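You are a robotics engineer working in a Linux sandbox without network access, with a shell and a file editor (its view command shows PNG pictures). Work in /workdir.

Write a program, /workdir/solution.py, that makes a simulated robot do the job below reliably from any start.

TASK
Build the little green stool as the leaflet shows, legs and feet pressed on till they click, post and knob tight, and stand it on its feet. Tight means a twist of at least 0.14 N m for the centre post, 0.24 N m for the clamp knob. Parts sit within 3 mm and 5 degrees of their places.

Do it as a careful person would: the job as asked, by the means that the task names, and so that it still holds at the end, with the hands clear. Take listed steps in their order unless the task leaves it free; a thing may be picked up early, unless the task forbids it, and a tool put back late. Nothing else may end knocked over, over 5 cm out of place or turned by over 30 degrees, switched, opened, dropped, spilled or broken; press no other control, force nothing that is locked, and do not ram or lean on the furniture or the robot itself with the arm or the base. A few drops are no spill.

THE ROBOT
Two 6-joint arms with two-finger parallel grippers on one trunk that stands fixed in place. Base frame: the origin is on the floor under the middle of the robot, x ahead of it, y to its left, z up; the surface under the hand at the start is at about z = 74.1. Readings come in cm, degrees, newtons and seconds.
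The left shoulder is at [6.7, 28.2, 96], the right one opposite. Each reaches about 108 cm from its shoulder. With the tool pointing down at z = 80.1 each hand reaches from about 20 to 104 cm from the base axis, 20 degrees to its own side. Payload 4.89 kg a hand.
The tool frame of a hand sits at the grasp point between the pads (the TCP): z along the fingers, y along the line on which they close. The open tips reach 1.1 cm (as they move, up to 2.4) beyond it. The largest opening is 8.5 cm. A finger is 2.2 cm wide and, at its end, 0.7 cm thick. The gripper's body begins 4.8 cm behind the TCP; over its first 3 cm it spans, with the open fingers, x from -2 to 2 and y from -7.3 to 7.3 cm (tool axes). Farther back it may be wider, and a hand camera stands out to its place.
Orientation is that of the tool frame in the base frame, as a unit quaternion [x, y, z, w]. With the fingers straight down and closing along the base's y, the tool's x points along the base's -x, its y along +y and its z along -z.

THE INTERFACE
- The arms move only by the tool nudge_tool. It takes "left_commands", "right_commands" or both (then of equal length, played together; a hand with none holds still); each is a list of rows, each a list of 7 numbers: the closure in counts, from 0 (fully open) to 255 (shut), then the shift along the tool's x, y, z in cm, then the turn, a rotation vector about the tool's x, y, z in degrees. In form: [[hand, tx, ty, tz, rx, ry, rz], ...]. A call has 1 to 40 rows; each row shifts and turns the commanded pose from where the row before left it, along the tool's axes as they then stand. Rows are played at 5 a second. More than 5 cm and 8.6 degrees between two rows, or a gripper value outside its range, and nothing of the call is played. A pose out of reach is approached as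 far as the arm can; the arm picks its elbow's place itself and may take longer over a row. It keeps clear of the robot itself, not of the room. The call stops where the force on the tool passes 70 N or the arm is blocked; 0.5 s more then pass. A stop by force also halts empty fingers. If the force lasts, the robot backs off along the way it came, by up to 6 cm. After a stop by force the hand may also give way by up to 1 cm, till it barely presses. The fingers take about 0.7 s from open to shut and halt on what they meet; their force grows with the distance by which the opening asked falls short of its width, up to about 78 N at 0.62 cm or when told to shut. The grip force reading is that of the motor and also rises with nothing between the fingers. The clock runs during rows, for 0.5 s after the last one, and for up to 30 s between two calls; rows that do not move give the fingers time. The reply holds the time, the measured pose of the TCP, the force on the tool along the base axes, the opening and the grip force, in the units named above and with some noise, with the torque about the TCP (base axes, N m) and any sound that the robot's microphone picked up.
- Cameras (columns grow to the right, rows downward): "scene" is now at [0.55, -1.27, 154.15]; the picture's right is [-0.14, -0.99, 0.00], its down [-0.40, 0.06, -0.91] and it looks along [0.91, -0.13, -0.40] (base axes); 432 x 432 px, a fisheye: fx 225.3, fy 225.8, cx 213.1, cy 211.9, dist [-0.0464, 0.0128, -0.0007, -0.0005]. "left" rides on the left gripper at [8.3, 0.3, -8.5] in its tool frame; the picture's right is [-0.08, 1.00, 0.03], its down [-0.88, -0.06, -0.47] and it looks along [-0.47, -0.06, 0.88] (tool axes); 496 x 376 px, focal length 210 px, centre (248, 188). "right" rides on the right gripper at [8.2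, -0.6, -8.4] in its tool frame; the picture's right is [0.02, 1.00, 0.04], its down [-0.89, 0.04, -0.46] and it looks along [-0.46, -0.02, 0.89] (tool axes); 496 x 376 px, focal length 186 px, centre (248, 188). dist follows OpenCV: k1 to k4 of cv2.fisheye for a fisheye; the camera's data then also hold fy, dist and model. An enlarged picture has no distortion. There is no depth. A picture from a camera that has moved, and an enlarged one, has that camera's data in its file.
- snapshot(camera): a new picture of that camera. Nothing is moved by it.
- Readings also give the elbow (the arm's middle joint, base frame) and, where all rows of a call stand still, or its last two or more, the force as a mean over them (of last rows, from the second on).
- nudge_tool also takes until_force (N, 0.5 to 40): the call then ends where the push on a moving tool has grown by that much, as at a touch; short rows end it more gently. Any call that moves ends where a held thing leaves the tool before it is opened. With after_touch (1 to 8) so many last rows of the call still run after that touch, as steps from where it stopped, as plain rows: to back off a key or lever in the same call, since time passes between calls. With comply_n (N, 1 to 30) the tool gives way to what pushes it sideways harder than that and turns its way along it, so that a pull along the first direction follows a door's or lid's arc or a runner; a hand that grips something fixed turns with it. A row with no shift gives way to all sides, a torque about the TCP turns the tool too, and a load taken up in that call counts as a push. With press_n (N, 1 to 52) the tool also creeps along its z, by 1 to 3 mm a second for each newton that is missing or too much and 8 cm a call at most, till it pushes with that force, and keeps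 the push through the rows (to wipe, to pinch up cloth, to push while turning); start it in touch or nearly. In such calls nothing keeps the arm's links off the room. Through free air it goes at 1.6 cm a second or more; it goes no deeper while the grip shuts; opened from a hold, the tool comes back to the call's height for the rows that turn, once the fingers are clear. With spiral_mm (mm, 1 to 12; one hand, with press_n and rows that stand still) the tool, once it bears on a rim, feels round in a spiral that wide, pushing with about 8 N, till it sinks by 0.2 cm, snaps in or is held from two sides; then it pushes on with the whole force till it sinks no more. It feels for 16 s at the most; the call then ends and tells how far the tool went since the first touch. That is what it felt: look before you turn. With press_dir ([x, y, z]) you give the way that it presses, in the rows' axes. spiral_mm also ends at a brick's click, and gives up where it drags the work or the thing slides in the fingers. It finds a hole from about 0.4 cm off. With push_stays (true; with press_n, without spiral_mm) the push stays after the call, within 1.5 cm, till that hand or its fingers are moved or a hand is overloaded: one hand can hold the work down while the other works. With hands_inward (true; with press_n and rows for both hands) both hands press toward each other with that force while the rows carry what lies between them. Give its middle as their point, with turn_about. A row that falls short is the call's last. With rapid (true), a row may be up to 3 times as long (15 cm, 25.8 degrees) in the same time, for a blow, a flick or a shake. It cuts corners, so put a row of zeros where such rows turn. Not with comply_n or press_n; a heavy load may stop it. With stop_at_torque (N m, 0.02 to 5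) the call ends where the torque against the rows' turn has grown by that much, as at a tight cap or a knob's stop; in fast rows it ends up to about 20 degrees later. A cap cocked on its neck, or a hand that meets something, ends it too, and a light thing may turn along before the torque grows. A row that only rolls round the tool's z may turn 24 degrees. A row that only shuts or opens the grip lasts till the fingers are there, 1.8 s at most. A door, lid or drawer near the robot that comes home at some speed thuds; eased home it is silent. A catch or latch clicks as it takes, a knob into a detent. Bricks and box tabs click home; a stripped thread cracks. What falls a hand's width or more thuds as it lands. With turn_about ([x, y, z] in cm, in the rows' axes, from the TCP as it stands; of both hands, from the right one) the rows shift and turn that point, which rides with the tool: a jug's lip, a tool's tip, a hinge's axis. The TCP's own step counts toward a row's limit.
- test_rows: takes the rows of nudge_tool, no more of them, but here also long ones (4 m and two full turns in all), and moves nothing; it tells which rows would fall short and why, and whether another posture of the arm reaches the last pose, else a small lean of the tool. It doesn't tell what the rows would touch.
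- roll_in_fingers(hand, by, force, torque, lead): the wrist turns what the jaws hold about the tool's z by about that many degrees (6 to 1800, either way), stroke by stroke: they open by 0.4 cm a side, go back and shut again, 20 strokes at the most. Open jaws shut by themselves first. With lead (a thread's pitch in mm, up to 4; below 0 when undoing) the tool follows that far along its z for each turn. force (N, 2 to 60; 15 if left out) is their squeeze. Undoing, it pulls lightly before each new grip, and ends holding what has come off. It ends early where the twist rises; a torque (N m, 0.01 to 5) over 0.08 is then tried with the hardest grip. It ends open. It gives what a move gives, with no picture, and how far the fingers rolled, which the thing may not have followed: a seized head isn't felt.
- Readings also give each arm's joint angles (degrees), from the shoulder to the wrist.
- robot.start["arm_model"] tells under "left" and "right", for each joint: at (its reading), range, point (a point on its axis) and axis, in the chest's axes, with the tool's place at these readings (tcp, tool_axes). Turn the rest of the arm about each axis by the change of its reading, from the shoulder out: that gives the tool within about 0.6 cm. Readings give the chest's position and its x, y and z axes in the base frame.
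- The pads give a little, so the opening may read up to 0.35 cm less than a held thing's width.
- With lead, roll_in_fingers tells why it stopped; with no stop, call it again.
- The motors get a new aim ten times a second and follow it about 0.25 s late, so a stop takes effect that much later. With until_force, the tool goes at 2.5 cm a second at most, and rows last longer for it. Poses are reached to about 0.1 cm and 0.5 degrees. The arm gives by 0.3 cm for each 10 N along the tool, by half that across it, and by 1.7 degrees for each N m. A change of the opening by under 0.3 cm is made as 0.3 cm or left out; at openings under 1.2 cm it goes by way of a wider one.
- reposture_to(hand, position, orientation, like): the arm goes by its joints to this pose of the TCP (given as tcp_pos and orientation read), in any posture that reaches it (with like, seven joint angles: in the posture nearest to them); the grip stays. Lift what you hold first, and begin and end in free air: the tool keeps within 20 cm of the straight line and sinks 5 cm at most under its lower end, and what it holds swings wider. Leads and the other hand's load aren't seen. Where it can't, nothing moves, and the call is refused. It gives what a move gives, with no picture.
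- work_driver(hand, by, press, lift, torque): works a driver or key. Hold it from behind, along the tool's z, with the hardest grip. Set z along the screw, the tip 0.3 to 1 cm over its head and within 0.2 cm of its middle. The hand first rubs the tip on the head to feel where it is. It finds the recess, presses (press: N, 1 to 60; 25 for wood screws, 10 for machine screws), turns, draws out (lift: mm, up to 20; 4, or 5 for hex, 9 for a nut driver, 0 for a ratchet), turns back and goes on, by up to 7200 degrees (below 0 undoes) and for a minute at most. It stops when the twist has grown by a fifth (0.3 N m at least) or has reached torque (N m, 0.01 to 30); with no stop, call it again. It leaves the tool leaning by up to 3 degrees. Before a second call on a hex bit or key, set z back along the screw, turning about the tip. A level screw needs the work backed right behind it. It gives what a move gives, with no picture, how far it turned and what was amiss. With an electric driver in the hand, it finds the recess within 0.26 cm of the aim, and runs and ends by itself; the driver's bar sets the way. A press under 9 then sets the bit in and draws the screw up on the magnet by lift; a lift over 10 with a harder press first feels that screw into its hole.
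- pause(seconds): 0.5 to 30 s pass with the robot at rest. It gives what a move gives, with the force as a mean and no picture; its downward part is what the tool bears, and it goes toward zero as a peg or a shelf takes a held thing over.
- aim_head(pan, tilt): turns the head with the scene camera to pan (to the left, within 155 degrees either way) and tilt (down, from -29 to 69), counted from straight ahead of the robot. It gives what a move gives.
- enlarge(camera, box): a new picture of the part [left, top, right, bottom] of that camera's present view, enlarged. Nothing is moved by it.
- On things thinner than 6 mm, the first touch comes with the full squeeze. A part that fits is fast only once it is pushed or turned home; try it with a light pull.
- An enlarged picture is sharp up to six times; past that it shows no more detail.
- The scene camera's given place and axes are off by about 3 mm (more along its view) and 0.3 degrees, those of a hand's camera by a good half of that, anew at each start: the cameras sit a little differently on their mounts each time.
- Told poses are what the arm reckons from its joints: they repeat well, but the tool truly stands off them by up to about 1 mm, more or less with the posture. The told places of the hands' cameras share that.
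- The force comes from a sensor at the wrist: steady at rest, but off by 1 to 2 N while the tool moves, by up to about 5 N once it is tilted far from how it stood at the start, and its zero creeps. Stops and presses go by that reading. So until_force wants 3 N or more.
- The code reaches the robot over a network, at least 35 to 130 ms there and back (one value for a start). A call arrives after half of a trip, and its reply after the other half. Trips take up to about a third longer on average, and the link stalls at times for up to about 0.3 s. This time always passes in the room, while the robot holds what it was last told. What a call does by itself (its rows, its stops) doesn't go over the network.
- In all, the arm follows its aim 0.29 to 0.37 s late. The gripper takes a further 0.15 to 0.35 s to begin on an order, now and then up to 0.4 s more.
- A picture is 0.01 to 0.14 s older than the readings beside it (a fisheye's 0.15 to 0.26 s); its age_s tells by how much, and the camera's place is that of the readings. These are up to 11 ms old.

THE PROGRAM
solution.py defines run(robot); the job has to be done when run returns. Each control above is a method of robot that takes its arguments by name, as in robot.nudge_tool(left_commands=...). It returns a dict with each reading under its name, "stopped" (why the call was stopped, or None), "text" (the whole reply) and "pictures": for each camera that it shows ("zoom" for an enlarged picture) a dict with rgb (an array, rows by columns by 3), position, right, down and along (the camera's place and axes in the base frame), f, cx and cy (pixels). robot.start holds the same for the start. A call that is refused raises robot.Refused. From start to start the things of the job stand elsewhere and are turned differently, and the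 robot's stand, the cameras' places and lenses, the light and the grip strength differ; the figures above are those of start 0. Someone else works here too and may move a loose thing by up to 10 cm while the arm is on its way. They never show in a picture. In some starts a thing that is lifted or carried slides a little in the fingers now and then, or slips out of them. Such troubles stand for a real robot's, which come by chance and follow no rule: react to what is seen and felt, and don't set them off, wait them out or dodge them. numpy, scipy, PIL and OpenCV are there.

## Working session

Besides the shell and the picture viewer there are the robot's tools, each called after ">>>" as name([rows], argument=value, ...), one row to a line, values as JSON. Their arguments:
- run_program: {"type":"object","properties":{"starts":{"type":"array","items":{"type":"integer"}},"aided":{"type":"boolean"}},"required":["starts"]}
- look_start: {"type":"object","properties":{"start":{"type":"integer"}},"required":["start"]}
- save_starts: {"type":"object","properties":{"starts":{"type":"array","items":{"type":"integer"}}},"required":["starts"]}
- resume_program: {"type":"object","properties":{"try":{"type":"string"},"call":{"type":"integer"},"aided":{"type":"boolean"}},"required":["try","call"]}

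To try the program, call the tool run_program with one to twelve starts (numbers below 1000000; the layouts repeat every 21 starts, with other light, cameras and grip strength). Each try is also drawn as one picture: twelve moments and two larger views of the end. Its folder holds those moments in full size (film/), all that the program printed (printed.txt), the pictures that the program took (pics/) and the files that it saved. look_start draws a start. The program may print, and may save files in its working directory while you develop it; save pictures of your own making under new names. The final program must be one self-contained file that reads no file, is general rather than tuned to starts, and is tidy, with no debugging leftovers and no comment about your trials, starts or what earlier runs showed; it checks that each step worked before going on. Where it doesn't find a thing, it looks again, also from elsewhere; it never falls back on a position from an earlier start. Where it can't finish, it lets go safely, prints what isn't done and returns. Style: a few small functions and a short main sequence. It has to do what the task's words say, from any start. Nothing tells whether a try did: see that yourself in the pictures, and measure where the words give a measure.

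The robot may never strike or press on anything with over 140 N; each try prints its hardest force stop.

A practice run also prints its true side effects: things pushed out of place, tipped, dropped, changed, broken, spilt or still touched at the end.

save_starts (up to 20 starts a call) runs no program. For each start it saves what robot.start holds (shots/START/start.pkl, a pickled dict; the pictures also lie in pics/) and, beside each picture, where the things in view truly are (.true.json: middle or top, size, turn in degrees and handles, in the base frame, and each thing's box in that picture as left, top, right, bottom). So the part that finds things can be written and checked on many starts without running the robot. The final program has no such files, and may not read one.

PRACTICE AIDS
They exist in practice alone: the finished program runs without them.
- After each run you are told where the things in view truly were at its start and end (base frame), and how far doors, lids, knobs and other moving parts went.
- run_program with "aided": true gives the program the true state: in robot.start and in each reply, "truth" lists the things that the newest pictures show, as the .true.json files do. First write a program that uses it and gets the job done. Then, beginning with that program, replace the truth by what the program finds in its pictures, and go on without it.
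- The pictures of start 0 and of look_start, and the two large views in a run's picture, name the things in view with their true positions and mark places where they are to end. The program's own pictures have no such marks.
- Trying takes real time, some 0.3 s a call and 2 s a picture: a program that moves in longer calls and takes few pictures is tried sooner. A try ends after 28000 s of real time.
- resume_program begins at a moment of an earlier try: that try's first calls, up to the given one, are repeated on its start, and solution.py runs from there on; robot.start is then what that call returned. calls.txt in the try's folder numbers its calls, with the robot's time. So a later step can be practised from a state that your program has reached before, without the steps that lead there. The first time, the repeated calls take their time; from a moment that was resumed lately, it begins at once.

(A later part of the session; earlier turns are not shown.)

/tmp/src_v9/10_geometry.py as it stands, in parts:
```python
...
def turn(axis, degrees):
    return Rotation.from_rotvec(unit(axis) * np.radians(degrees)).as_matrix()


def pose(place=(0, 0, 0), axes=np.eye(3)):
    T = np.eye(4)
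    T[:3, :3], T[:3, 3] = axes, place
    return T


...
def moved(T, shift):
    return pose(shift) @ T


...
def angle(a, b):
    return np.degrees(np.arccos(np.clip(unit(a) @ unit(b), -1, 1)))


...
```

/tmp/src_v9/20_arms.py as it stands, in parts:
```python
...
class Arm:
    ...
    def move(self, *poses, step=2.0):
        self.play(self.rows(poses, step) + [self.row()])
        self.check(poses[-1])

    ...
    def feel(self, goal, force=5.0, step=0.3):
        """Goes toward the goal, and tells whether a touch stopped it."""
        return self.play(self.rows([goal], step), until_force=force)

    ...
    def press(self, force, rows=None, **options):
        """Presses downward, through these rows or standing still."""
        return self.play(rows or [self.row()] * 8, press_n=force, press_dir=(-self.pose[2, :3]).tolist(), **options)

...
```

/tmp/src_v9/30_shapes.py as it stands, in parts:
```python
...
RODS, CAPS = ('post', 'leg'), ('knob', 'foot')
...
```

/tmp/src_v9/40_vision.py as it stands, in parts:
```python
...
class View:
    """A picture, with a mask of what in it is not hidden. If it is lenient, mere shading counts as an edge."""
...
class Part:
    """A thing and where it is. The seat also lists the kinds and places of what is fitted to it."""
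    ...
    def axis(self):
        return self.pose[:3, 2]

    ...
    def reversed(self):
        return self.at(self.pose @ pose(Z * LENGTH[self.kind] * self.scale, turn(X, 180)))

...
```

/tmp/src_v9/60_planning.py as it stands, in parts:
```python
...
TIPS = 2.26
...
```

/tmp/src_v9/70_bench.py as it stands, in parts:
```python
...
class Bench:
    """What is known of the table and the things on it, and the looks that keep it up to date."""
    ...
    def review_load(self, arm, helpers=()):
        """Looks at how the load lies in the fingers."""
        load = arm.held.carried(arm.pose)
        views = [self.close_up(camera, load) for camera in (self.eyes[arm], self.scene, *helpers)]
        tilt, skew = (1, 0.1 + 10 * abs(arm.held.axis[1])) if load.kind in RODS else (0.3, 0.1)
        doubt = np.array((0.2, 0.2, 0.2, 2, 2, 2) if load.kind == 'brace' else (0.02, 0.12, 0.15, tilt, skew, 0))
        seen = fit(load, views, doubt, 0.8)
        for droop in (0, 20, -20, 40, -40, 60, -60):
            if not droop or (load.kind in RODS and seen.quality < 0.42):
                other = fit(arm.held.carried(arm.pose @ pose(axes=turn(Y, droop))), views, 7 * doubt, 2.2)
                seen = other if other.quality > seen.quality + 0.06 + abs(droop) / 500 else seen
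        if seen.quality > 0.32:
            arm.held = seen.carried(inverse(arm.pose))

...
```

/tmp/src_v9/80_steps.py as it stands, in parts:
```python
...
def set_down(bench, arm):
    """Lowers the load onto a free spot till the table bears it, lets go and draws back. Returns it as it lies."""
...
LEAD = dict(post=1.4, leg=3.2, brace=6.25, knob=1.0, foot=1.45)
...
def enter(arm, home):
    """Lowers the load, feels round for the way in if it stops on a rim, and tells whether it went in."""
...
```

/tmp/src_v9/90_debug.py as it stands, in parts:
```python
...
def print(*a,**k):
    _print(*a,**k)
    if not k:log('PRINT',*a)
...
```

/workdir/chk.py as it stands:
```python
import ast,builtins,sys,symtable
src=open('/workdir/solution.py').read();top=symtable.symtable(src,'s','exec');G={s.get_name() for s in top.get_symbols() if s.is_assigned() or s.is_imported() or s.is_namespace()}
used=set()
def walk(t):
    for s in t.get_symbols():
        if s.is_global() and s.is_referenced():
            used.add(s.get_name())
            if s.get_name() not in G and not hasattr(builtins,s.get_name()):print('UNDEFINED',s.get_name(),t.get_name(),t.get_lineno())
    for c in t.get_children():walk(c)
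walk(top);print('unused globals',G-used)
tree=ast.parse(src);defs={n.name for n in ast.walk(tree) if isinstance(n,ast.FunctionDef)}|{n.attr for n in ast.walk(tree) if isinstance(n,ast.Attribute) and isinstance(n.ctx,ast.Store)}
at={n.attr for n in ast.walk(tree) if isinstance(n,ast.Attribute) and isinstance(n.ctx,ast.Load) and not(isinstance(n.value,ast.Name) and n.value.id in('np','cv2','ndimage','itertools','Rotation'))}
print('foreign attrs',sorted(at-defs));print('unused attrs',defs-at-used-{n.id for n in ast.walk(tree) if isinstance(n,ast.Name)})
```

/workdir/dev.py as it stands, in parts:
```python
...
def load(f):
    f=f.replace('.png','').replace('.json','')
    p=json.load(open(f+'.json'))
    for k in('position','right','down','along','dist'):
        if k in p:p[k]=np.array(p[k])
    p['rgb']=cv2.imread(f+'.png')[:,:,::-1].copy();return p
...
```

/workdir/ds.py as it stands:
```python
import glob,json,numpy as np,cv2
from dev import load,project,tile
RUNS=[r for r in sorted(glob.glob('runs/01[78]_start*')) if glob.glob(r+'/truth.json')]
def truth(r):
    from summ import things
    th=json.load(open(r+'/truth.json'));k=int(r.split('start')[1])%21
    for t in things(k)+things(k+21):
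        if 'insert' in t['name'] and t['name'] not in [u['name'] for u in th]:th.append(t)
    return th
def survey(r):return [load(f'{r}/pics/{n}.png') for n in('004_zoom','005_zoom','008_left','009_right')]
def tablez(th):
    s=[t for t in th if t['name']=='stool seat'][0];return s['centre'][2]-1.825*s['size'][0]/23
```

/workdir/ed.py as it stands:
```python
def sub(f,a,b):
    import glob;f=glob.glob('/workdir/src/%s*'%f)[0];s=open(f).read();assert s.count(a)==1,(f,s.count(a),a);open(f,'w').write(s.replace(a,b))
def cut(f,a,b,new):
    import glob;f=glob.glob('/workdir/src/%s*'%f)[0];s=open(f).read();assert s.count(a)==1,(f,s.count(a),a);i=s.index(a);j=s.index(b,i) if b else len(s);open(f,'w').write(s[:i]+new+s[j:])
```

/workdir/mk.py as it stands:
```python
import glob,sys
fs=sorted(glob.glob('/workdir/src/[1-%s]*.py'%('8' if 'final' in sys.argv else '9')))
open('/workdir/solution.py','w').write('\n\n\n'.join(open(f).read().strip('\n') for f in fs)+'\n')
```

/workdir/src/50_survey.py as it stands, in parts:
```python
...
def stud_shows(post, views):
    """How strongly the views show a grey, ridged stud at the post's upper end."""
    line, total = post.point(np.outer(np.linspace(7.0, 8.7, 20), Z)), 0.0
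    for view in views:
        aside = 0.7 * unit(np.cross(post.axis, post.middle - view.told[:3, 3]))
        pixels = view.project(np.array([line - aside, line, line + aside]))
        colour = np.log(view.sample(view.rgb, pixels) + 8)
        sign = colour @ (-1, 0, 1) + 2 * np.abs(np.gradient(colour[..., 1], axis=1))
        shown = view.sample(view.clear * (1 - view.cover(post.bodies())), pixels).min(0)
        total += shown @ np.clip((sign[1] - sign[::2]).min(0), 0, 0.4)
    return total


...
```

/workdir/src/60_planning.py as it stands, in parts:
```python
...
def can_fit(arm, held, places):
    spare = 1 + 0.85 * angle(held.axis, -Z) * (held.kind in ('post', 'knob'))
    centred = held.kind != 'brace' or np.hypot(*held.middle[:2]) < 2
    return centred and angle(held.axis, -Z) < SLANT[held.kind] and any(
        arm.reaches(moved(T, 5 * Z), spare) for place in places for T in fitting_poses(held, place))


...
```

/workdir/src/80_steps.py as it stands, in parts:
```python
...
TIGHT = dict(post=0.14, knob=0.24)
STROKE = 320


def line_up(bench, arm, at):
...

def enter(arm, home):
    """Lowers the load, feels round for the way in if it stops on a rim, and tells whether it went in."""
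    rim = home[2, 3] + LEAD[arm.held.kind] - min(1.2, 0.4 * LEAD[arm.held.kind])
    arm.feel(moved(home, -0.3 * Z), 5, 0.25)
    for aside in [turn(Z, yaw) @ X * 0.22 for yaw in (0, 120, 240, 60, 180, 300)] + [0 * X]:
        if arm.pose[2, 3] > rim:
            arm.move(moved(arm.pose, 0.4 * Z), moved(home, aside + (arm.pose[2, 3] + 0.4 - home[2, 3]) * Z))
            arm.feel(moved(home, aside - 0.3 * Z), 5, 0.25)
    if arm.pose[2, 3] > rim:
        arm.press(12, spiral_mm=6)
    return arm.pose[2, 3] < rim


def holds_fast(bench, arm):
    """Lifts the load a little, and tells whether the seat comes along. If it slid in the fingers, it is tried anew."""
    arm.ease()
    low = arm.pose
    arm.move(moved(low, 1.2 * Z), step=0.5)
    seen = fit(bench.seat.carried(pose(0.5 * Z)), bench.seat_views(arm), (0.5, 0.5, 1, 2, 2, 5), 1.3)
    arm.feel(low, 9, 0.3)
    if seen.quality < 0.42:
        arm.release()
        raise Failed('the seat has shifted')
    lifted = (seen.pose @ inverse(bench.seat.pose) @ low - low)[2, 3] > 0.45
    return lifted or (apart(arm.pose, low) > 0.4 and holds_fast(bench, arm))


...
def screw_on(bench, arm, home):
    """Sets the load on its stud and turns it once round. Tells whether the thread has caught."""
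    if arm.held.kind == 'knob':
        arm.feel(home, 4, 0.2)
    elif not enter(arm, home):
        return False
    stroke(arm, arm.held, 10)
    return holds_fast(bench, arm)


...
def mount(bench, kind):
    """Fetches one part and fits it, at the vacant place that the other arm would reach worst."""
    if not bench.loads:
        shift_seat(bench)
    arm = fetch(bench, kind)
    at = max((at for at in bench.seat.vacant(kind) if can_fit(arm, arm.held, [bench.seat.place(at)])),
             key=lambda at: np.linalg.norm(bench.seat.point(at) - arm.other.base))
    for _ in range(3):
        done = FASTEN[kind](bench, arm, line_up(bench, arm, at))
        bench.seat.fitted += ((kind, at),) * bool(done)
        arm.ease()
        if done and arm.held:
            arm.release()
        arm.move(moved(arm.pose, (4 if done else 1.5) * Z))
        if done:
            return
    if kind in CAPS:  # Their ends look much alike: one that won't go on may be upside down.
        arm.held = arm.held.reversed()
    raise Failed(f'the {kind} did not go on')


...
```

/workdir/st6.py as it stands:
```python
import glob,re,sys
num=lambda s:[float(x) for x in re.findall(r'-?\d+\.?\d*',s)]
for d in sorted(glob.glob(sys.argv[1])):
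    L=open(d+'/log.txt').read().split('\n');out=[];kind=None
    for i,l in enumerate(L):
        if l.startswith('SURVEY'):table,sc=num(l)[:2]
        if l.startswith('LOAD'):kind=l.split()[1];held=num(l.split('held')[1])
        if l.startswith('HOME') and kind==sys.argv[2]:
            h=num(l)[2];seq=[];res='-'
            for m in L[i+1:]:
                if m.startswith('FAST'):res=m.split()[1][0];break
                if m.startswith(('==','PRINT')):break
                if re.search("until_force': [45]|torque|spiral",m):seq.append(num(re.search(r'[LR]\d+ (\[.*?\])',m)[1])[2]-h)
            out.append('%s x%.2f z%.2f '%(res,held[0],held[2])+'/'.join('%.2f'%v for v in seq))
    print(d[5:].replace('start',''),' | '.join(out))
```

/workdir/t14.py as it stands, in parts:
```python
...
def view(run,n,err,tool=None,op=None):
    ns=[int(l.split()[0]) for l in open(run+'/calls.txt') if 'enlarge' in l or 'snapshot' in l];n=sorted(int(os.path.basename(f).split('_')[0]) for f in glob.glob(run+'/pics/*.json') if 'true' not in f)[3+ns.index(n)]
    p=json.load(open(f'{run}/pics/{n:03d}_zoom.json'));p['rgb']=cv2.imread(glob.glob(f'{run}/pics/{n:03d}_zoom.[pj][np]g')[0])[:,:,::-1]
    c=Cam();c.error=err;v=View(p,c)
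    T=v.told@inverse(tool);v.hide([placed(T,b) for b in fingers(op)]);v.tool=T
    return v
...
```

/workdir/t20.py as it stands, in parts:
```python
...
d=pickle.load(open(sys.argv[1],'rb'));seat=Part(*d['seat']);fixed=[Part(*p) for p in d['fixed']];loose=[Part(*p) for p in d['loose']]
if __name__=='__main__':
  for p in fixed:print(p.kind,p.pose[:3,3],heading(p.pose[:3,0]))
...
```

```bash
cd /workdir; for k in leg brace foot; do echo $k; python st6.py 'runs/05[135]_*' $k | tr '|' '\n' | grep / ; done; cat > t26.py <<'E'
from vt import *
import pickle
class Cam:pass
def ld(f):
    d=pickle.load(open(f,'rb'));vs=[]
    for told,focal,centre,rgb,clear,err in d['views']:
        v=View.__new__(View);v.told,v.focal,v.centre,v.rgb,v.clear=told,focal,centre,rgb.astype('f4'),clear.astype('f4');v.camera=Cam();v.camera.error=err;vs.append(v)
    return vs,Part(*d['before']),Part(*d['after']),d['T']
class A:pass
def rev(vs,h,T,len_):
    a=A();a.held=h;a.pose=T;b=A();b.eyes={a:0};b.scene=1
    for i,v in enumerate(vs):v.lenient=i in len_
    b.close_up=lambda c,p:vs[c]
    qs=[];f0=fit
    def f(*x,**k):r=f0(*x,**k);qs.append(r.quality);return r
    import vt;vt.fit=f
    Bench.review_load(b,a,list(range(2,len(vs))));vt.fit=f0
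    return '%5.2f %5.2f %4.0f q%.2f/%.2f'%(a.held.pose[0,3],a.held.pose[2,3],np.degrees(np.arctan2(a.held.axis[0],-a.held.axis[2])),qs[0],max(qs))
if __name__=='__main__':
  for f in sorted(glob.glob(sys.argv[1]+'/held*.pkl')):
    vs,h,af,T=ld(f)
    print(f[5:-4].replace('start','').replace('held',''),len(vs),'%5.2f %5.2f'%(h.pose[0,3],h.pose[2,3]),*['|'+rev(vs,h,T,l) for l in((),(0,2),(0,1,2))])
E
python t26.py 'runs/055*'
```

```text
leg
 - x0.19 z11.73 2.87/0.05 
 - x0.53 z11.47 3.01/0.00 
051_73 - x-1.67 z11.94 2.90/2.90 
 - x-1.66 z11.91 2.90/2.92 
 - x-1.66 z11.93 2.87/0.01 
 - x-0.10 z12.57 3.17/0.06 
 - x0.68 z12.54 2.80/0.06 
 - x0.36 z12.21 3.18/0.14 
 - x0.25 z11.55 3.07/0.19 
051_78 - x0.35 z11.87 2.70/0.13 
 - x0.28 z11.89 2.97/0.11 
 - x0.46 z13.73 2.93/0.13
 - x-0.14 z12.02 3.08/0.07 
051_80 - x0.18 z12.22 3.11/0.07 
 - x0.09 z12.31 3.09/0.09
 - x0.16 z12.03 3.10/0.22 
 - x4.77 z12.16 3.24/0.04
 - x0.37 z12.11 3.24/0.09 
 - x0.25 z12.76 2.91/-0.04 
 - x0.16 z11.98 3.20/0.08 
053_91 - x0.27 z11.65 3.23/0.17 
 - x0.43 z11.67 2.87/0.02 
 - x0.25 z11.65 2.99/0.10
 - x4.30 z11.36 3.34/0.31 
 - x0.41 z12.07 3.08/3.09/0.17 
055_85 - x0.28 z12.00 2.89/3.09/2.69/3.08/0.10 
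 - x0.37 z12.05 2.80/0.08 
 - x-0.05 z12.18 2.65/2.60/2.61/2.59/2.59/-0.03 
 - x0.29 z12.12 2.90/2.79/3.01/2.75/0.00
 - x4.40 z11.13 3.12/3.13/3.11/2.76/3.12/2.98/2.89/0.20 
 - x0.34 z11.88 3.45/3.47/0.39 
 - x0.13 z12.17 3.03/0.08 
 - x0.41 z12.19 2.93/2.92/2.95/2.91/2.97/2.93/0.79
brace
foot
 - x-0.15 z2.61 0.94/-0.02 
 - x-0.21 z2.90 0.94/-0.04 
 - x-0.12 z2.73 0.98/-0.03 
 - x-0.01 z2.55 1.08/-0.01 
 - x-0.04 z2.60 0.92/-0.04
051_74 - x-0.10 z2.89 0.93/-0.11 
 - x-0.15 z2.65 0.97/-0.07 
 - x-0.02 z3.17 0.96/-0.18
051_76 - x-0.03 z2.86 0.96/-0.16 
 - x0.02 z2.69 0.98/-0.20
 - x0.00 z2.55 1.17/0.07 
 - x-0.06 z2.71 1.09/0.08 
 - x0.00 z2.48 1.03/0.04
051_79 - x0.02 z2.61 1.06/0.00 
 - x-0.08 z2.73 1.01/0.10 
051_80 - x-0.03 z2.77 1.14/-0.08 
 - x0.10 z2.70 1.08/-0.18 
 - x-0.11 z3.07 1.08/-0.11 
 - x0.10 z2.68 0.99/-0.14
051_81 - x-0.12 z2.82 1.04/-0.03 
 - x-0.04 z2.77 1.02/-0.02 
 - x0.25 z2.73 1.22/-0.18
 - x-0.07 z2.79 1.25/-0.06 
 - x0.16 z3.50 1.26/-0.01 
 - x0.01 z2.70 2.18/0.36 
 - x-0.16 z2.84 1.03/-0.14
 - x-0.20 z2.82 1.10/-0.14 
053_84 - x-0.10 z2.78 0.97/-0.24 
 - x-0.02 z2.81 1.01/-0.13
 - x0.06 z2.85 1.24/1.03 
 - x0.23 z2.33 1.60/1.51 
 - x0.10 z2.36 1.51/1.45 
 - x0.01 z2.66 1.08/-0.02 
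 - x0.04 z2.68 1.00/-0.13 
 - x-0.03 z2.67 1.06/0.04 
 - x0.01 z2.74 1.08/0.05 
053_96 - x-0.31 z3.23 0.98/-0.03 
 - x-0.35 z3.31 1.03/-0.05 
055_84 - x-0.12 z2.80 0.93/1.23/1.07/1.07/1.11/1.00/1.06/0.92/-0.19 
 - x-0.05 z2.74 1.06/-0.14 
 - x-0.01 z2.78 1.16/1.19/1.46/1.42/1.18/1.45/1.14/1.05/-0.08
055_85 - x-0.09 z2.76 0.98/1.21/0.95/0.99/1.10/0.99/1.22/1.12/-0.15 
 - x-0.08 z2.76 0.98/1.04/1.12/1.24/0.99/1.21/1.25/0.02 
 - x-0.02 z2.71 1.16/1.32/1.50/-0.02 
055_87 - x-0.05 z2.65 1.19/1.25/-0.08 
 - x0.00 z2.65 0.99/1.34/0.94/1.22/1.05/1.06/1.35/1.10/-0.20 
 - x0.02 z2.56 0.92/1.05/-0.13 
 - x-0.07 z2.69 0.98/1.06/1.30/0.85 
 - x-0.04 z2.70 1.00/1.13/1.15/1.10/1.11/-0.01 
 - x0.07 z2.65 1.02/1.00/1.33/1.02/-0.05 
 - x0.04 z2.59 1.06/0.05 
 - x-0.17 z2.76 0.99/1.26/1.20/-0.02 
055_96 - x-0.10 z2.65 0.96/1.15/0.96/1.07/0.02 
 - x-0.30 z2.81 1.02/1.25/1.13/1.03/1.15/1.03/1.11/1.13/0.03
 - x0.03 z2.84 1.35/1.30/1.48/1.69/1.29/1.69/1.35/1.35/0.26 
 - x-0.10 z2.86 1.49/1.53/1.67/1.66/1.69/1.68/0.26 
055_98 - x-0.02 z2.62 1.14/1.22/1.43/1.19/1.26/0.08 
 - x-0.12 z2.71 0.93/1.07/1.11/1.06/0.98/1.00/0.93/-0.04 
 - x-0.09 z2.66 1.01/1.08/1.33/1.35/1.11/1.32/1.34/0.99/-0.04
055_99 - x0.15 z2.87 1.10/1.49/0.11 
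 - x0.09 z2.64 1.23/1.24/1.21/0.91/1.21/1.05/1.10/0.04 
055_100/0075 2  1.05  1.31 | 1.52  0.82  -91 q0.82/0.91 | 1.28  1.24  -89 q0.62/0.67 | 1.24  1.42  -87 q0.61/0.67
055_100/0080 3  1.52  0.82 | 0.66  2.31  -29 q0.33/0.69 | 1.37  1.10  -90 q0.60/0.60 | 1.37  1.11  -90 q0.60/0.60
055_100/0090 2  0.66  2.31 | 0.66  2.32  -29 q0.46/0.46 | 1.60  1.75  -81 q0.33/0.48 | 0.67  2.30  -29 q0.39/0.55
055_100/0121 2  1.98  1.19 | 2.04  1.26  -90 q0.88/0.91 | 2.04  1.26  -90 q0.87/0.90 | 2.04  1.26  -90 q0.87/0.90
055_100/0126 3  2.04  1.26 | 2.01  1.28  -90 q0.56/0.60 | 2.04  1.28  -90 q0.67/0.67 | 2.03  1.29  -90 q0.67/0.67
055_100/0135 2  0.10  6.31 | 0.19  6.29   -1 q0.65/0.67 | 0.19  6.28   -1 q0.70/0.70 | 0.20  6.27   -1 q0.69/0.69
055_100/0139 2  0.19  6.29 | 0.24  6.26   -1 q0.67/0.71 | 0.24  6.25   -1 q0.69/0.75 | 0.24  6.26   -1 q0.69/0.75
055_84/0070 2  1.97  1.23 | 1.98  1.27  -90 q0.73/0.78 | 1.98  1.27  -90 q0.70/0.70 | 1.98  1.27  -90 q0.70/0.70
055_84/0075 3  1.98  1.27 | 1.92  1.28  -90 q0.44/0.44 | 1.94  1.28  -90 q0.79/0.79 | 1.94  1.28  -90 q0.79/0.79
055_84/0084 2 -0.01  6.50 | 0.03  6.42    0 q0.65/0.70 | 0.04  6.40    0 q0.77/0.77 | 0.04  6.40    0 q0.77/0.77
055_84/0088 2  0.03  6.42 | 0.02  6.38    0 q0.73/0.73 | 0.02  6.37    0 q0.83/0.83 | 0.02  6.37    0 q0.81/0.81
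055_85/0098 2  2.05  1.21 | 2.04  1.25  -91 q0.53/0.54 | 2.04  1.24  -91 q0.84/0.86 | 2.05  1.22  -91 q0.88/0.91
055_85/0103 3  2.04  1.25 | 2.04  1.25  -91 q0.24/0.28 | 2.07  1.12  -91 q0.77/0.77 | 2.07  1.12  -91 q0.77/0.77
055_85/0112 2 -0.10  6.48 | 0.02  6.38   -0 q0.54/0.58 | 0.02  6.37   -0 q0.74/0.78 | 0.02  6.38   -0 q0.74/0.79
055_85/0137 2 -2.07  1.61 |-1.93  1.61   90 q0.45/0.48 |-1.93  1.62   90 q0.63/0.66 |-1.93  1.62   90 q0.70/0.75
055_85/0143 3 -1.93  1.61 |-1.90  1.56   90 q0.58/0.59 |-1.90  1.58   90 q0.64/0.65 |-1.90  1.58   90 q0.64/0.65
055_85/0152 2  0.05  6.50 | 0.15  6.68   -3 q0.37/0.43 | 0.11  6.69    1 q0.59/0.67 | 0.11  6.70    0 q0.63/0.70
055_85/0156 2  0.15  6.68 | 0.12  6.72    1 q0.52/0.59 | 0.12  6.84   -2 q0.62/0.68 | 0.11  6.85   -2 q0.65/0.66
055_87/0054 2  2.01  1.31 | 1.98  1.33  -91 q0.75/0.80 | 2.40  0.30  -98 q0.74/0.83 | 2.47  0.13  -99 q0.75/0.85
055_87/0122 2  1.91  2.14 | 1.98  2.13  -81 q0.72/0.77 | 1.97  2.14  -81 q0.71/0.75 | 1.97  2.14  -81 q0.72/0.76
055_87/0127 3  1.98  2.13 | 1.91  2.17  -82 q0.36/0.38 | 2.22  1.49  -88 q0.56/0.65 | 2.23  1.50  -88 q0.57/0.65
055_87/0136 2  0.03  6.55 | 0.16  6.17    3 q0.36/0.65 | 0.19  6.29   -6 q0.37/0.49 | 0.18  6.22   -2 q0.39/0.57
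055_87/0140 2  0.16  6.17 | 0.08  6.43    1 q0.69/0.78 | 0.15  6.19    3 q0.82/0.82 | 0.15  6.19    3 q0.82/0.82
055_91/0071 2  1.13  1.29 | 1.20  1.25  -91 q0.80/0.81 | 1.20  1.25  -91 q0.80/0.80 | 1.19  1.28  -91 q0.84/0.84
055_91/0076 3  1.20  1.25 | 1.26  1.15  -90 q0.48/0.48 | 1.45  1.19  -90 q0.64/0.66 | 1.45  1.19  -90 q0.64/0.66
055_91/0085 2  0.09  6.31 | 0.14  6.30   -0 q0.60/0.60 | 0.13  6.31   -0 q0.73/0.73 | 0.13  6.31   -0 q0.73/0.73
055_91/0089 2  0.14  6.30 | 0.10  6.34   -0 q0.77/0.77 | 0.10  6.34   -0 q0.80/0.80 | 0.10  6.34   -0 q0.80/0.80
055_93/0070 2  2.00  1.20 | 1.98  1.12  -91 q0.83/0.93 | 1.97  1.15  -91 q0.79/0.88 | 1.94  1.22  -90 q0.75/0.84
055_93/0075 3  1.98  1.12 | 2.16  1.13  -91 q0.44/0.44 | 2.17  1.13  -91 q0.58/0.58 | 2.17  1.13  -91 q0.59/0.59
055_93/0084 2 -0.12  6.53 |-0.04  6.40   -0 q0.66/0.69 |-0.04  6.40   -0 q0.64/0.64 |-0.03  6.39   -0 q0.65/0.67
055_93/0088 2 -0.04  6.40 | 0.05  6.41   -0 q0.71/0.74 | 0.04  6.42   -0 q0.74/0.74 | 0.05  6.42   -0 q0.74/0.74
055_94/0055 2  3.15  1.28 | 3.17  1.30  -90 q0.78/0.79 | 3.17  1.30  -90 q0.82/0.82 | 3.17  1.30  -90 q0.81/0.81
055_94/0060 3  3.17  1.30 | 3.25  1.21  -91 q0.53/0.56 | 3.26  1.21  -91 q0.71/0.74 | 3.26  1.21  -91 q0.74/0.76
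055_94/0069 2  0.10  6.74 | 0.23  6.75   -0 q0.58/0.61 | 0.24  6.75   -0 q0.65/0.66 | 0.25  6.74   -0 q0.70/0.72
055_94/0073 2  0.23  6.75 | 0.22  6.76    0 q0.67/0.67 | 0.22  6.75   -0 q0.75/0.76 | 0.22  6.75   -0 q0.75/0.76
055_95/0089 2 -2.02  1.28 |-1.89  1.16   91 q0.84/0.84 |-2.04  1.27   90 q0.69/0.69 |-2.05  1.28   90 q0.69/0.69
055_95/0094 3 -1.89  1.16 |-1.85  1.11   92 q0.71/0.73 |-1.86  1.12   92 q0.74/0.75 |-1.86  1.12   92 q0.76/0.77
055_95/0103 2  0.06  6.72 | 0.15  6.78    0 q0.48/0.50 | 0.14  6.77    0 q0.55/0.57 | 0.13  6.79    0 q0.61/0.61
055_95/0107 2  0.15  6.78 | 0.14  6.77    0 q0.68/0.71 | 0.18  6.54   -1 q0.66/0.69 | 0.18  6.54   -1 q0.67/0.70
055_96/0072 2  1.90  1.30 | 1.87  1.36  -90 q0.79/0.83 | 1.86  1.36  -90 q0.80/0.84 | 1.86  1.36  -90 q0.82/0.87
055_96/0077 3  1.87  1.36 | 1.85  1.46  -90 q0.38/0.44 | 1.84  1.45  -90 q0.69/0.71 | 1.83  1.46  -90 q0.72/0.74
055_96/0086 2  0.03  6.15 | 0.26  5.78    3 q0.54/0.65 | 0.27  5.78    2 q0.64/0.78 | 0.26  5.79    2 q0.68/0.80
055_96/0090 2  0.26  5.78 | 0.26  5.77    3 q0.70/0.70 | 0.25  5.77    3 q0.75/0.76 | 0.25  5.77    3 q0.76/0.77
055_97/0070 2  1.09  1.33 | 1.03  1.31 -114 q0.14/0.82 | 1.02  1.70 -101 q0.20/0.50 | 1.03  1.29 -114 q0.21/0.79
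055_97/0075 3  1.03  1.31 | 0.69  1.43 -113 q0.38/0.43 | 0.95  1.40 -113 q0.59/0.61 | 0.95  1.40 -113 q0.59/0.61
055_97/0084 2  0.03  6.54 | 0.09  6.48   -0 q0.43/0.44 | 0.14  6.33   -1 q0.61/0.64 | 0.14  6.33   -1 q0.61/0.64
055_97/0088 2  0.09  6.48 | 0.14  6.53   -2 q0.64/0.71 | 0.13  6.53   -2 q0.69/0.76 | 0.11  6.59   -3 q0.70/0.78
055_97/0114 2  0.14  6.53 | 0.10  6.57   -2 q0.67/0.69 | 0.11  6.55   -2 q0.73/0.75 | 0.12  6.53   -2 q0.75/0.79
055_98/0070 2  1.90  1.31 | 2.10  0.77  -94 q0.82/0.89 | 1.91  1.29  -90 q0.69/0.69 | 1.91  1.29  -90 q0.71/0.71
055_98/0075 3  2.10  0.77 | 2.13  1.25  -91 q0.26/0.33 | 1.98  1.36  -90 q0.56/0.74 | 2.00  1.36  -90 q0.55/0.73
055_98/0084 2 -0.10  6.32 | 0.14  5.81    0 q0.38/0.53 | 0.14  5.82    0 q0.46/0.61 | 0.14  5.81    0 q0.45/0.61
055_98/0088 2  0.14  5.81 | 0.10  5.91    1 q0.64/0.69 | 0.09  5.93    1 q0.80/0.80 | 0.09  5.93    1 q0.79/0.79
055_99/0084 2  2.00  1.66 | 2.06  1.65  -91 q0.83/0.91 | 2.03  1.73  -90 q0.62/0.69 | 2.04  1.72  -90 q0.62/0.69
055_99/0089 3  2.06  1.66 | 2.12  1.52  -90 q0.40/0.49 | 2.14  1.51  -90 q0.72/0.73 | 2.15  1.51  -90 q0.72/0.73
055_99/0098 2 -0.01  6.49 | 0.06  6.52   -0 q0.90/0.96 | 0.07  6.52   -0 q0.70/0.74 | 0.07  6.52   -0 q0.70/0.74
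055_99/0102 2  0.06  6.52 | 0.15  6.51   -0 q0.64/0.70 | 0.14  6.49   -0 q0.69/0.73 | 0.14  6.49   -0 q0.70/0.73
```

```bash
cd /workdir; python - <<'E'
from ed import *
cut('80',"def enter(","def holds_fast",'''def enter(arm, home, taps=()):
    """Lowers the load, and tells whether it went in. On a rim it taps at these offsets, then feels round."""
    rim = home[2, 3] + LEAD[arm.held.kind] - min(1.2, 0.4 * LEAD[arm.held.kind])
    arm.feel(moved(home, -0.3 * Z), 5, 0.25)
    for aside in taps:
        if arm.pose[2, 3] > rim:
            arm.move(moved(arm.pose, 0.4 * Z), moved(home, aside + (arm.pose[2, 3] + 0.4 - home[2, 3]) * Z))
            arm.feel(moved(home, aside - 0.3 * Z), 5, 0.25)
    if arm.pose[2, 3] > rim:
        arm.press(12, spiral_mm=6)
    return arm.pose[2, 3] < rim


''')
sub('80',"STROKE = 320\n","STROKE = 320\nTAPS = [radius * turn(Z, yaw) @ X for radius in (0.2, 0.4) for yaw in (0, 60, -60, 120, -120, 180)]\n")
sub('80',"    elif not enter(arm, home):\n","    elif not enter(arm, home, TAPS):\n")
sub('80',"""    if kind in CAPS:  # Their ends look much alike: one that won't go on may be upside down.
        arm.held = arm.held.reversed()
""","""    if kind == 'foot':  # Its ends look much alike: one that won't go on may be upside down.
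        arm.held = arm.held.reversed()
    elif kind == 'knob':
        set_down(bench, arm)
""")
sub('60',"""    return centred and angle(""","""    sunk = held.kind == 'knob' and held.pose[2, 3] < TIPS - 0.35
    return centred and not sunk and angle(""")
sub('70',"""        tilt, skew = (1,""","""        for view in views:
            view.lenient = load.kind == 'post'  # It is no longer white in the fingers' shade.
        tilt, skew = (1,""")
sub('70',"seen.quality + 0.06 + abs","seen.quality + 0.06 + 0.06 * view.lenient + abs")
E
sed -n '/def review_load/,/def seat_views/p' src/70_bench.py; sed -n '/== mount foot/,/PRINT Mishap/p' runs/053_start86/log.txt | grep -B22 -m1 "PRINT Mishap" | head -0; grep -n "SEEN foot\|LOAD foot\|PRINT\|STRAY" runs/053_start86/log.txt | sh c.sh 140 | sed -n '1,40p'
```

```text
    def review_load(self, arm, helpers=()):
        """Looks at how the load lies in the fingers."""
        load = arm.held.carried(arm.pose)
        views = [self.close_up(camera, load) for camera in (self.eyes[arm], self.scene, *helpers)]
        for view in views:
            view.lenient = load.kind == 'post'  # It is no longer white in the fingers' shade.
        tilt, skew = (1, 0.1 + 10 * abs(arm.held.axis[1])) if load.kind in RODS else (0.3, 0.1)
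        doubt = np.array((0.2, 0.2, 0.2, 2, 2, 2) if load.kind == 'brace' else (0.02, 0.12, 0.15, tilt, skew, 0))
        seen = fit(load, views, doubt, 0.8)
        for droop in (0, 20, -20, 40, -40, 60, -60):
            if not droop or (load.kind in RODS and seen.quality < 0.42):
                other = fit(arm.held.carried(arm.pose @ pose(axes=turn(Y, droop))), views, 7 * doubt, 2.2)
                seen = other if other.quality > seen.quality + 0.06 + 0.06 * view.lenient + abs(droop) / 500 else seen
        if seen.quality > 0.32:
            arm.held = seen.carried(inverse(arm.pose))

    def seat_views(self, arm):
550:SEEN foot [ 62.8 -45.86 76.37] ax[ 0.04 -0.02 1. ] q0.94 q2 0.96 hole 0.03 -1.00
563:LOAD foot [ 62.84 -45.85 80.35] ax[ 0.04 -0.02 1. ] q0.74 held [-0.03 -0. 2.7 ] [-0. -0. -1.]
568:LOAD foot [ 81.1 -17.2 92.03] ax[0. 0. 1.] q0.73 held [-0.03 -0. 2.7 ] [-0. -0. -1.]
594:SEEN foot [ 65.72 -50.75 76.51] ax[-0. -0.01 1. ] q0.97 q2 0.98 hole 0.03 -1.00
610:LOAD foot [ 65.6 -50.89 80.3 ] ax[-0. -0. 1.] q0.79 held [-0.07 -0. 2.67] [-0. -0. -1.]
613:PRINT Mishap: the foot slipped out of the right hand.
636:SEEN foot [ 65.71 -35.94 76.56] ax[-0. 0. 1.] q0.95 q2 0.97 hole 0.03 -1.00
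649:LOAD foot [ 65.89 -35.94 80.36] ax[-0. 0.01 1. ] q0.73 held [-0.02 0. 2.73] [-0. -0. -1.]
654:LOAD foot [83.24 -5.84 92.1 ] ax[ 0. -0. 1.] q0.74 held [-0.09 -0. 2.74] [-0. -0. -1.]
680:SEEN foot [ 64.9 -30.34 76.43] ax[0.01 0.03 1. ] q0.98 q2 0.98 hole 0.03 -1.00
693:LOAD foot [ 64.88 -30.27 80.29] ax[0.01 0.03 1. ] q0.77 held [-0.06 -0. 2.66] [-0. -0. -1.]
698:LOAD foot [ 64.03 -14.68 92.08] ax[-0. 0.01 1. ] q0.75 held [-0.01 -0. 2.71] [-0. 0. -1.]
724:SEEN foot [ 72.91 -37.51 76.25] ax[ 0. 0.01 -1. ] q0.96 q2 0.96 hole -1.00 0.24
737:LOAD foot [ 73.66 -37.47 80.32] ax[ 0.02 0.01 -1. ] q0.83 held [-1.17 -0. 1.81] [ 0.68 -0. 0.73]
749:PRINT Mishap: the foot is no longer where it was seen.
776:STRAY foot [ 65.83 -21.39 75.74] ax[ 0.02 -0.02 1. ] q0.79
791:LOAD foot [ 65.37 -22.64 85.56] ax[ 0.01 -0.03 1. ] q0.77 held [ 0.14 -0. 2.75] [-0.16 0. -0.99]
796:LOAD foot [66.89 -2.54 92.01] ax[ 0. -0.01 1. ] q0.78 held [ 0.06 -0.11 2.85] [-0.15 0. -0.99]
811:LOAD foot [66.61 -2.82 92.59] ax[ 0. -0.02 1. ] q0.74 held [ 0.23 -0.02 2.33] [-0.13 0. -0.99]
826:LOAD foot [67.12 -1.14 91.98] ax[ 0. -0.01 1. ] q0.86 held [ 0.1 -0.03 2.36] [-0.13 0. -0.99]
837:PRINT Mishap: the foot did not go on.
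850:LOAD foot [ 82.1 -28.83 106.77] ax[ 0. -0.51 -0.86] q0.74 held [-0.07 -0.02 0.31] [ 0.13 -0. 0.99]
863:SEEN foot [ 86.9 -21.66 74.75] ax[-0.02 0.36 -0.93] q0.67 q2 0.71 hole -1.00 0.23
876:LOAD foot [ 87.51 -21. 80.27] ax[-0.03 0.32 -0.95] q0.50 held [-0.07 -0.02 -0.35] [0.5 0. 0.87]
888:SEEN foot [ 88.26 -20.53 74.88] ax[ 0.03 0.39 -0.92] q0.69 q2 0.70 hole -1.00 0.28
901:LOAD foot [ 88.72 -17.94 75.6 ] ax[ 0.02 0.4 -0.92] q0.57 held [-2.59 0.13 4. ] [-0.55 0. 0.84]
913:PRINT Mishap: the foot is no longer where it was seen.
939:STRAY foot [ 85.97 -15.24 75.98] ax[ 0.89 -0.45 0.09] q0.89
954:LOAD foot [ 86.69 -13.91 86.17] ax[ 0.9 -0.44 0.08] q0.86 held [1.24 0.01 1.31] [-0.99 0. -0.14]
966:SEEN foot [ 87.11 -21.84 76.23] ax[-0.01 -0.99 0.12] q0.80 q2 0.84 hole -1.00 -1.00
979:LOAD foot [ 87.09 -21.85 79.93] ax[-0. -0.99 0.13] q0.95 held [0.72 0. 2.23] [-0.72 0. -0.7 ]
991:SEEN foot [ 74.74 -21.85 75.87] ax[-0.01 -0.01 1. ] q0.97 q2 0.97 hole 0.03 -1.00
1004:LOAD foot [ 74.86 -21.82 79.55] ax[-0. -0.01 1. ] q0.72 held [-0.03 -0. 2.78] [-0. -0. -1.]
1009:LOAD foot [67.76 1.49 92.04] ax[-0. 0. 1.] q0.74 held [-0.08 -0.01 2.79] [-0. -0. -1.]
1073:PRINT The stool is built and stands on its feet.
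```

```bash
cd /workdir && sh b.sh && python chk.py; awk 'length>120' src/[1-8]*.py; wc -l src/*.py solution.py; diff -r /tmp/src_v9 src; cat b.sh
```

```text
unused globals {'run'}
foreign attrs ['LinAlgError', 'Refused', 'SPOTS', 'STEP', 'T', 'add', 'any', 'append', 'argmax', 'argmin', 'as_matrix', 'as_rotvec', 'astype', 'b64decode', 'choice', 'contextmanager', 'copy', 'count', 'default_rng', 'dump', 'equations', 'extend', 'fromkeys', 'get', 'inv', 'items', 'join', 'max', 'mean', 'min', 'norm', 'normal', 'pinv', 'pop', 'reshape', 'round', 'setdefault', 'shape', 'solve', 'split', 'splitlines', 'start', 'startswith', 'sum', 'suppress', 'time', 'tolist', 'uniform', 'update', 'upper', 'values']
unused attrs {'run'}
    73 src/10_geometry.py
   192 src/20_arms.py
    93 src/30_shapes.py
   224 src/40_vision.py
   266 src/50_survey.py
    55 src/55_stray.py
   314 src/60_planning.py
   194 src/70_bench.py
   411 src/80_steps.py
   109 src/90_debug.py
  1935 solution.py
  3866 total
diff -r /tmp/src_v9/60_planning.py src/60_planning.py
126c126,127
<     return centred and angle(held.axis, -Z) < SLANT[held.kind] and any(
---
>     sunk = held.kind == 'knob' and held.pose[2, 3] < TIPS - 0.35
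>     return centred and not sunk and angle(held.axis, -Z) < SLANT[held.kind] and any(
diff -r /tmp/src_v9/70_bench.py src/70_bench.py
172a173,174
>         for view in views:
>             view.lenient = load.kind == 'post'  # It is no longer white in the fingers' shade.
179c181
<                 seen = other if other.quality > seen.quality + 0.06 + abs(droop) / 500 else seen
---
>                 seen = other if other.quality > seen.quality + 0.06 + 0.06 * view.lenient + abs(droop) / 500 else seen
diff -r /tmp/src_v9/80_steps.py src/80_steps.py
158a159
> TAPS = [radius * turn(Z, yaw) @ X for radius in (0.2, 0.4) for yaw in (0, 60, -60, 120, -120, 180)]
191,192c192,193
< def enter(arm, home):
<     """Lowers the load, feels round for the way in if it stops on a rim, and tells whether it went in."""
---
> def enter(arm, home, taps=()):
>     """Lowers the load, and tells whether it went in. On a rim it taps at these offsets, then feels round."""
195c196
<     for aside in [turn(Z, yaw) @ X * 0.22 for yaw in (0, 120, 240, 60, 180, 300)] + [0 * X]:
---
>     for aside in taps:
229c230
<     elif not enter(arm, home):
---
>     elif not enter(arm, home, TAPS):
329c330
<     if kind in CAPS:  # Their ends look much alike: one that won't go on may be upside down.
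---
>     if kind == 'foot':  # Its ends look much alike: one that won't go on may be upside down.
330a332,333
>     elif kind == 'knob':
>         set_down(bench, arm)
python /workdir/mk.py $1
```

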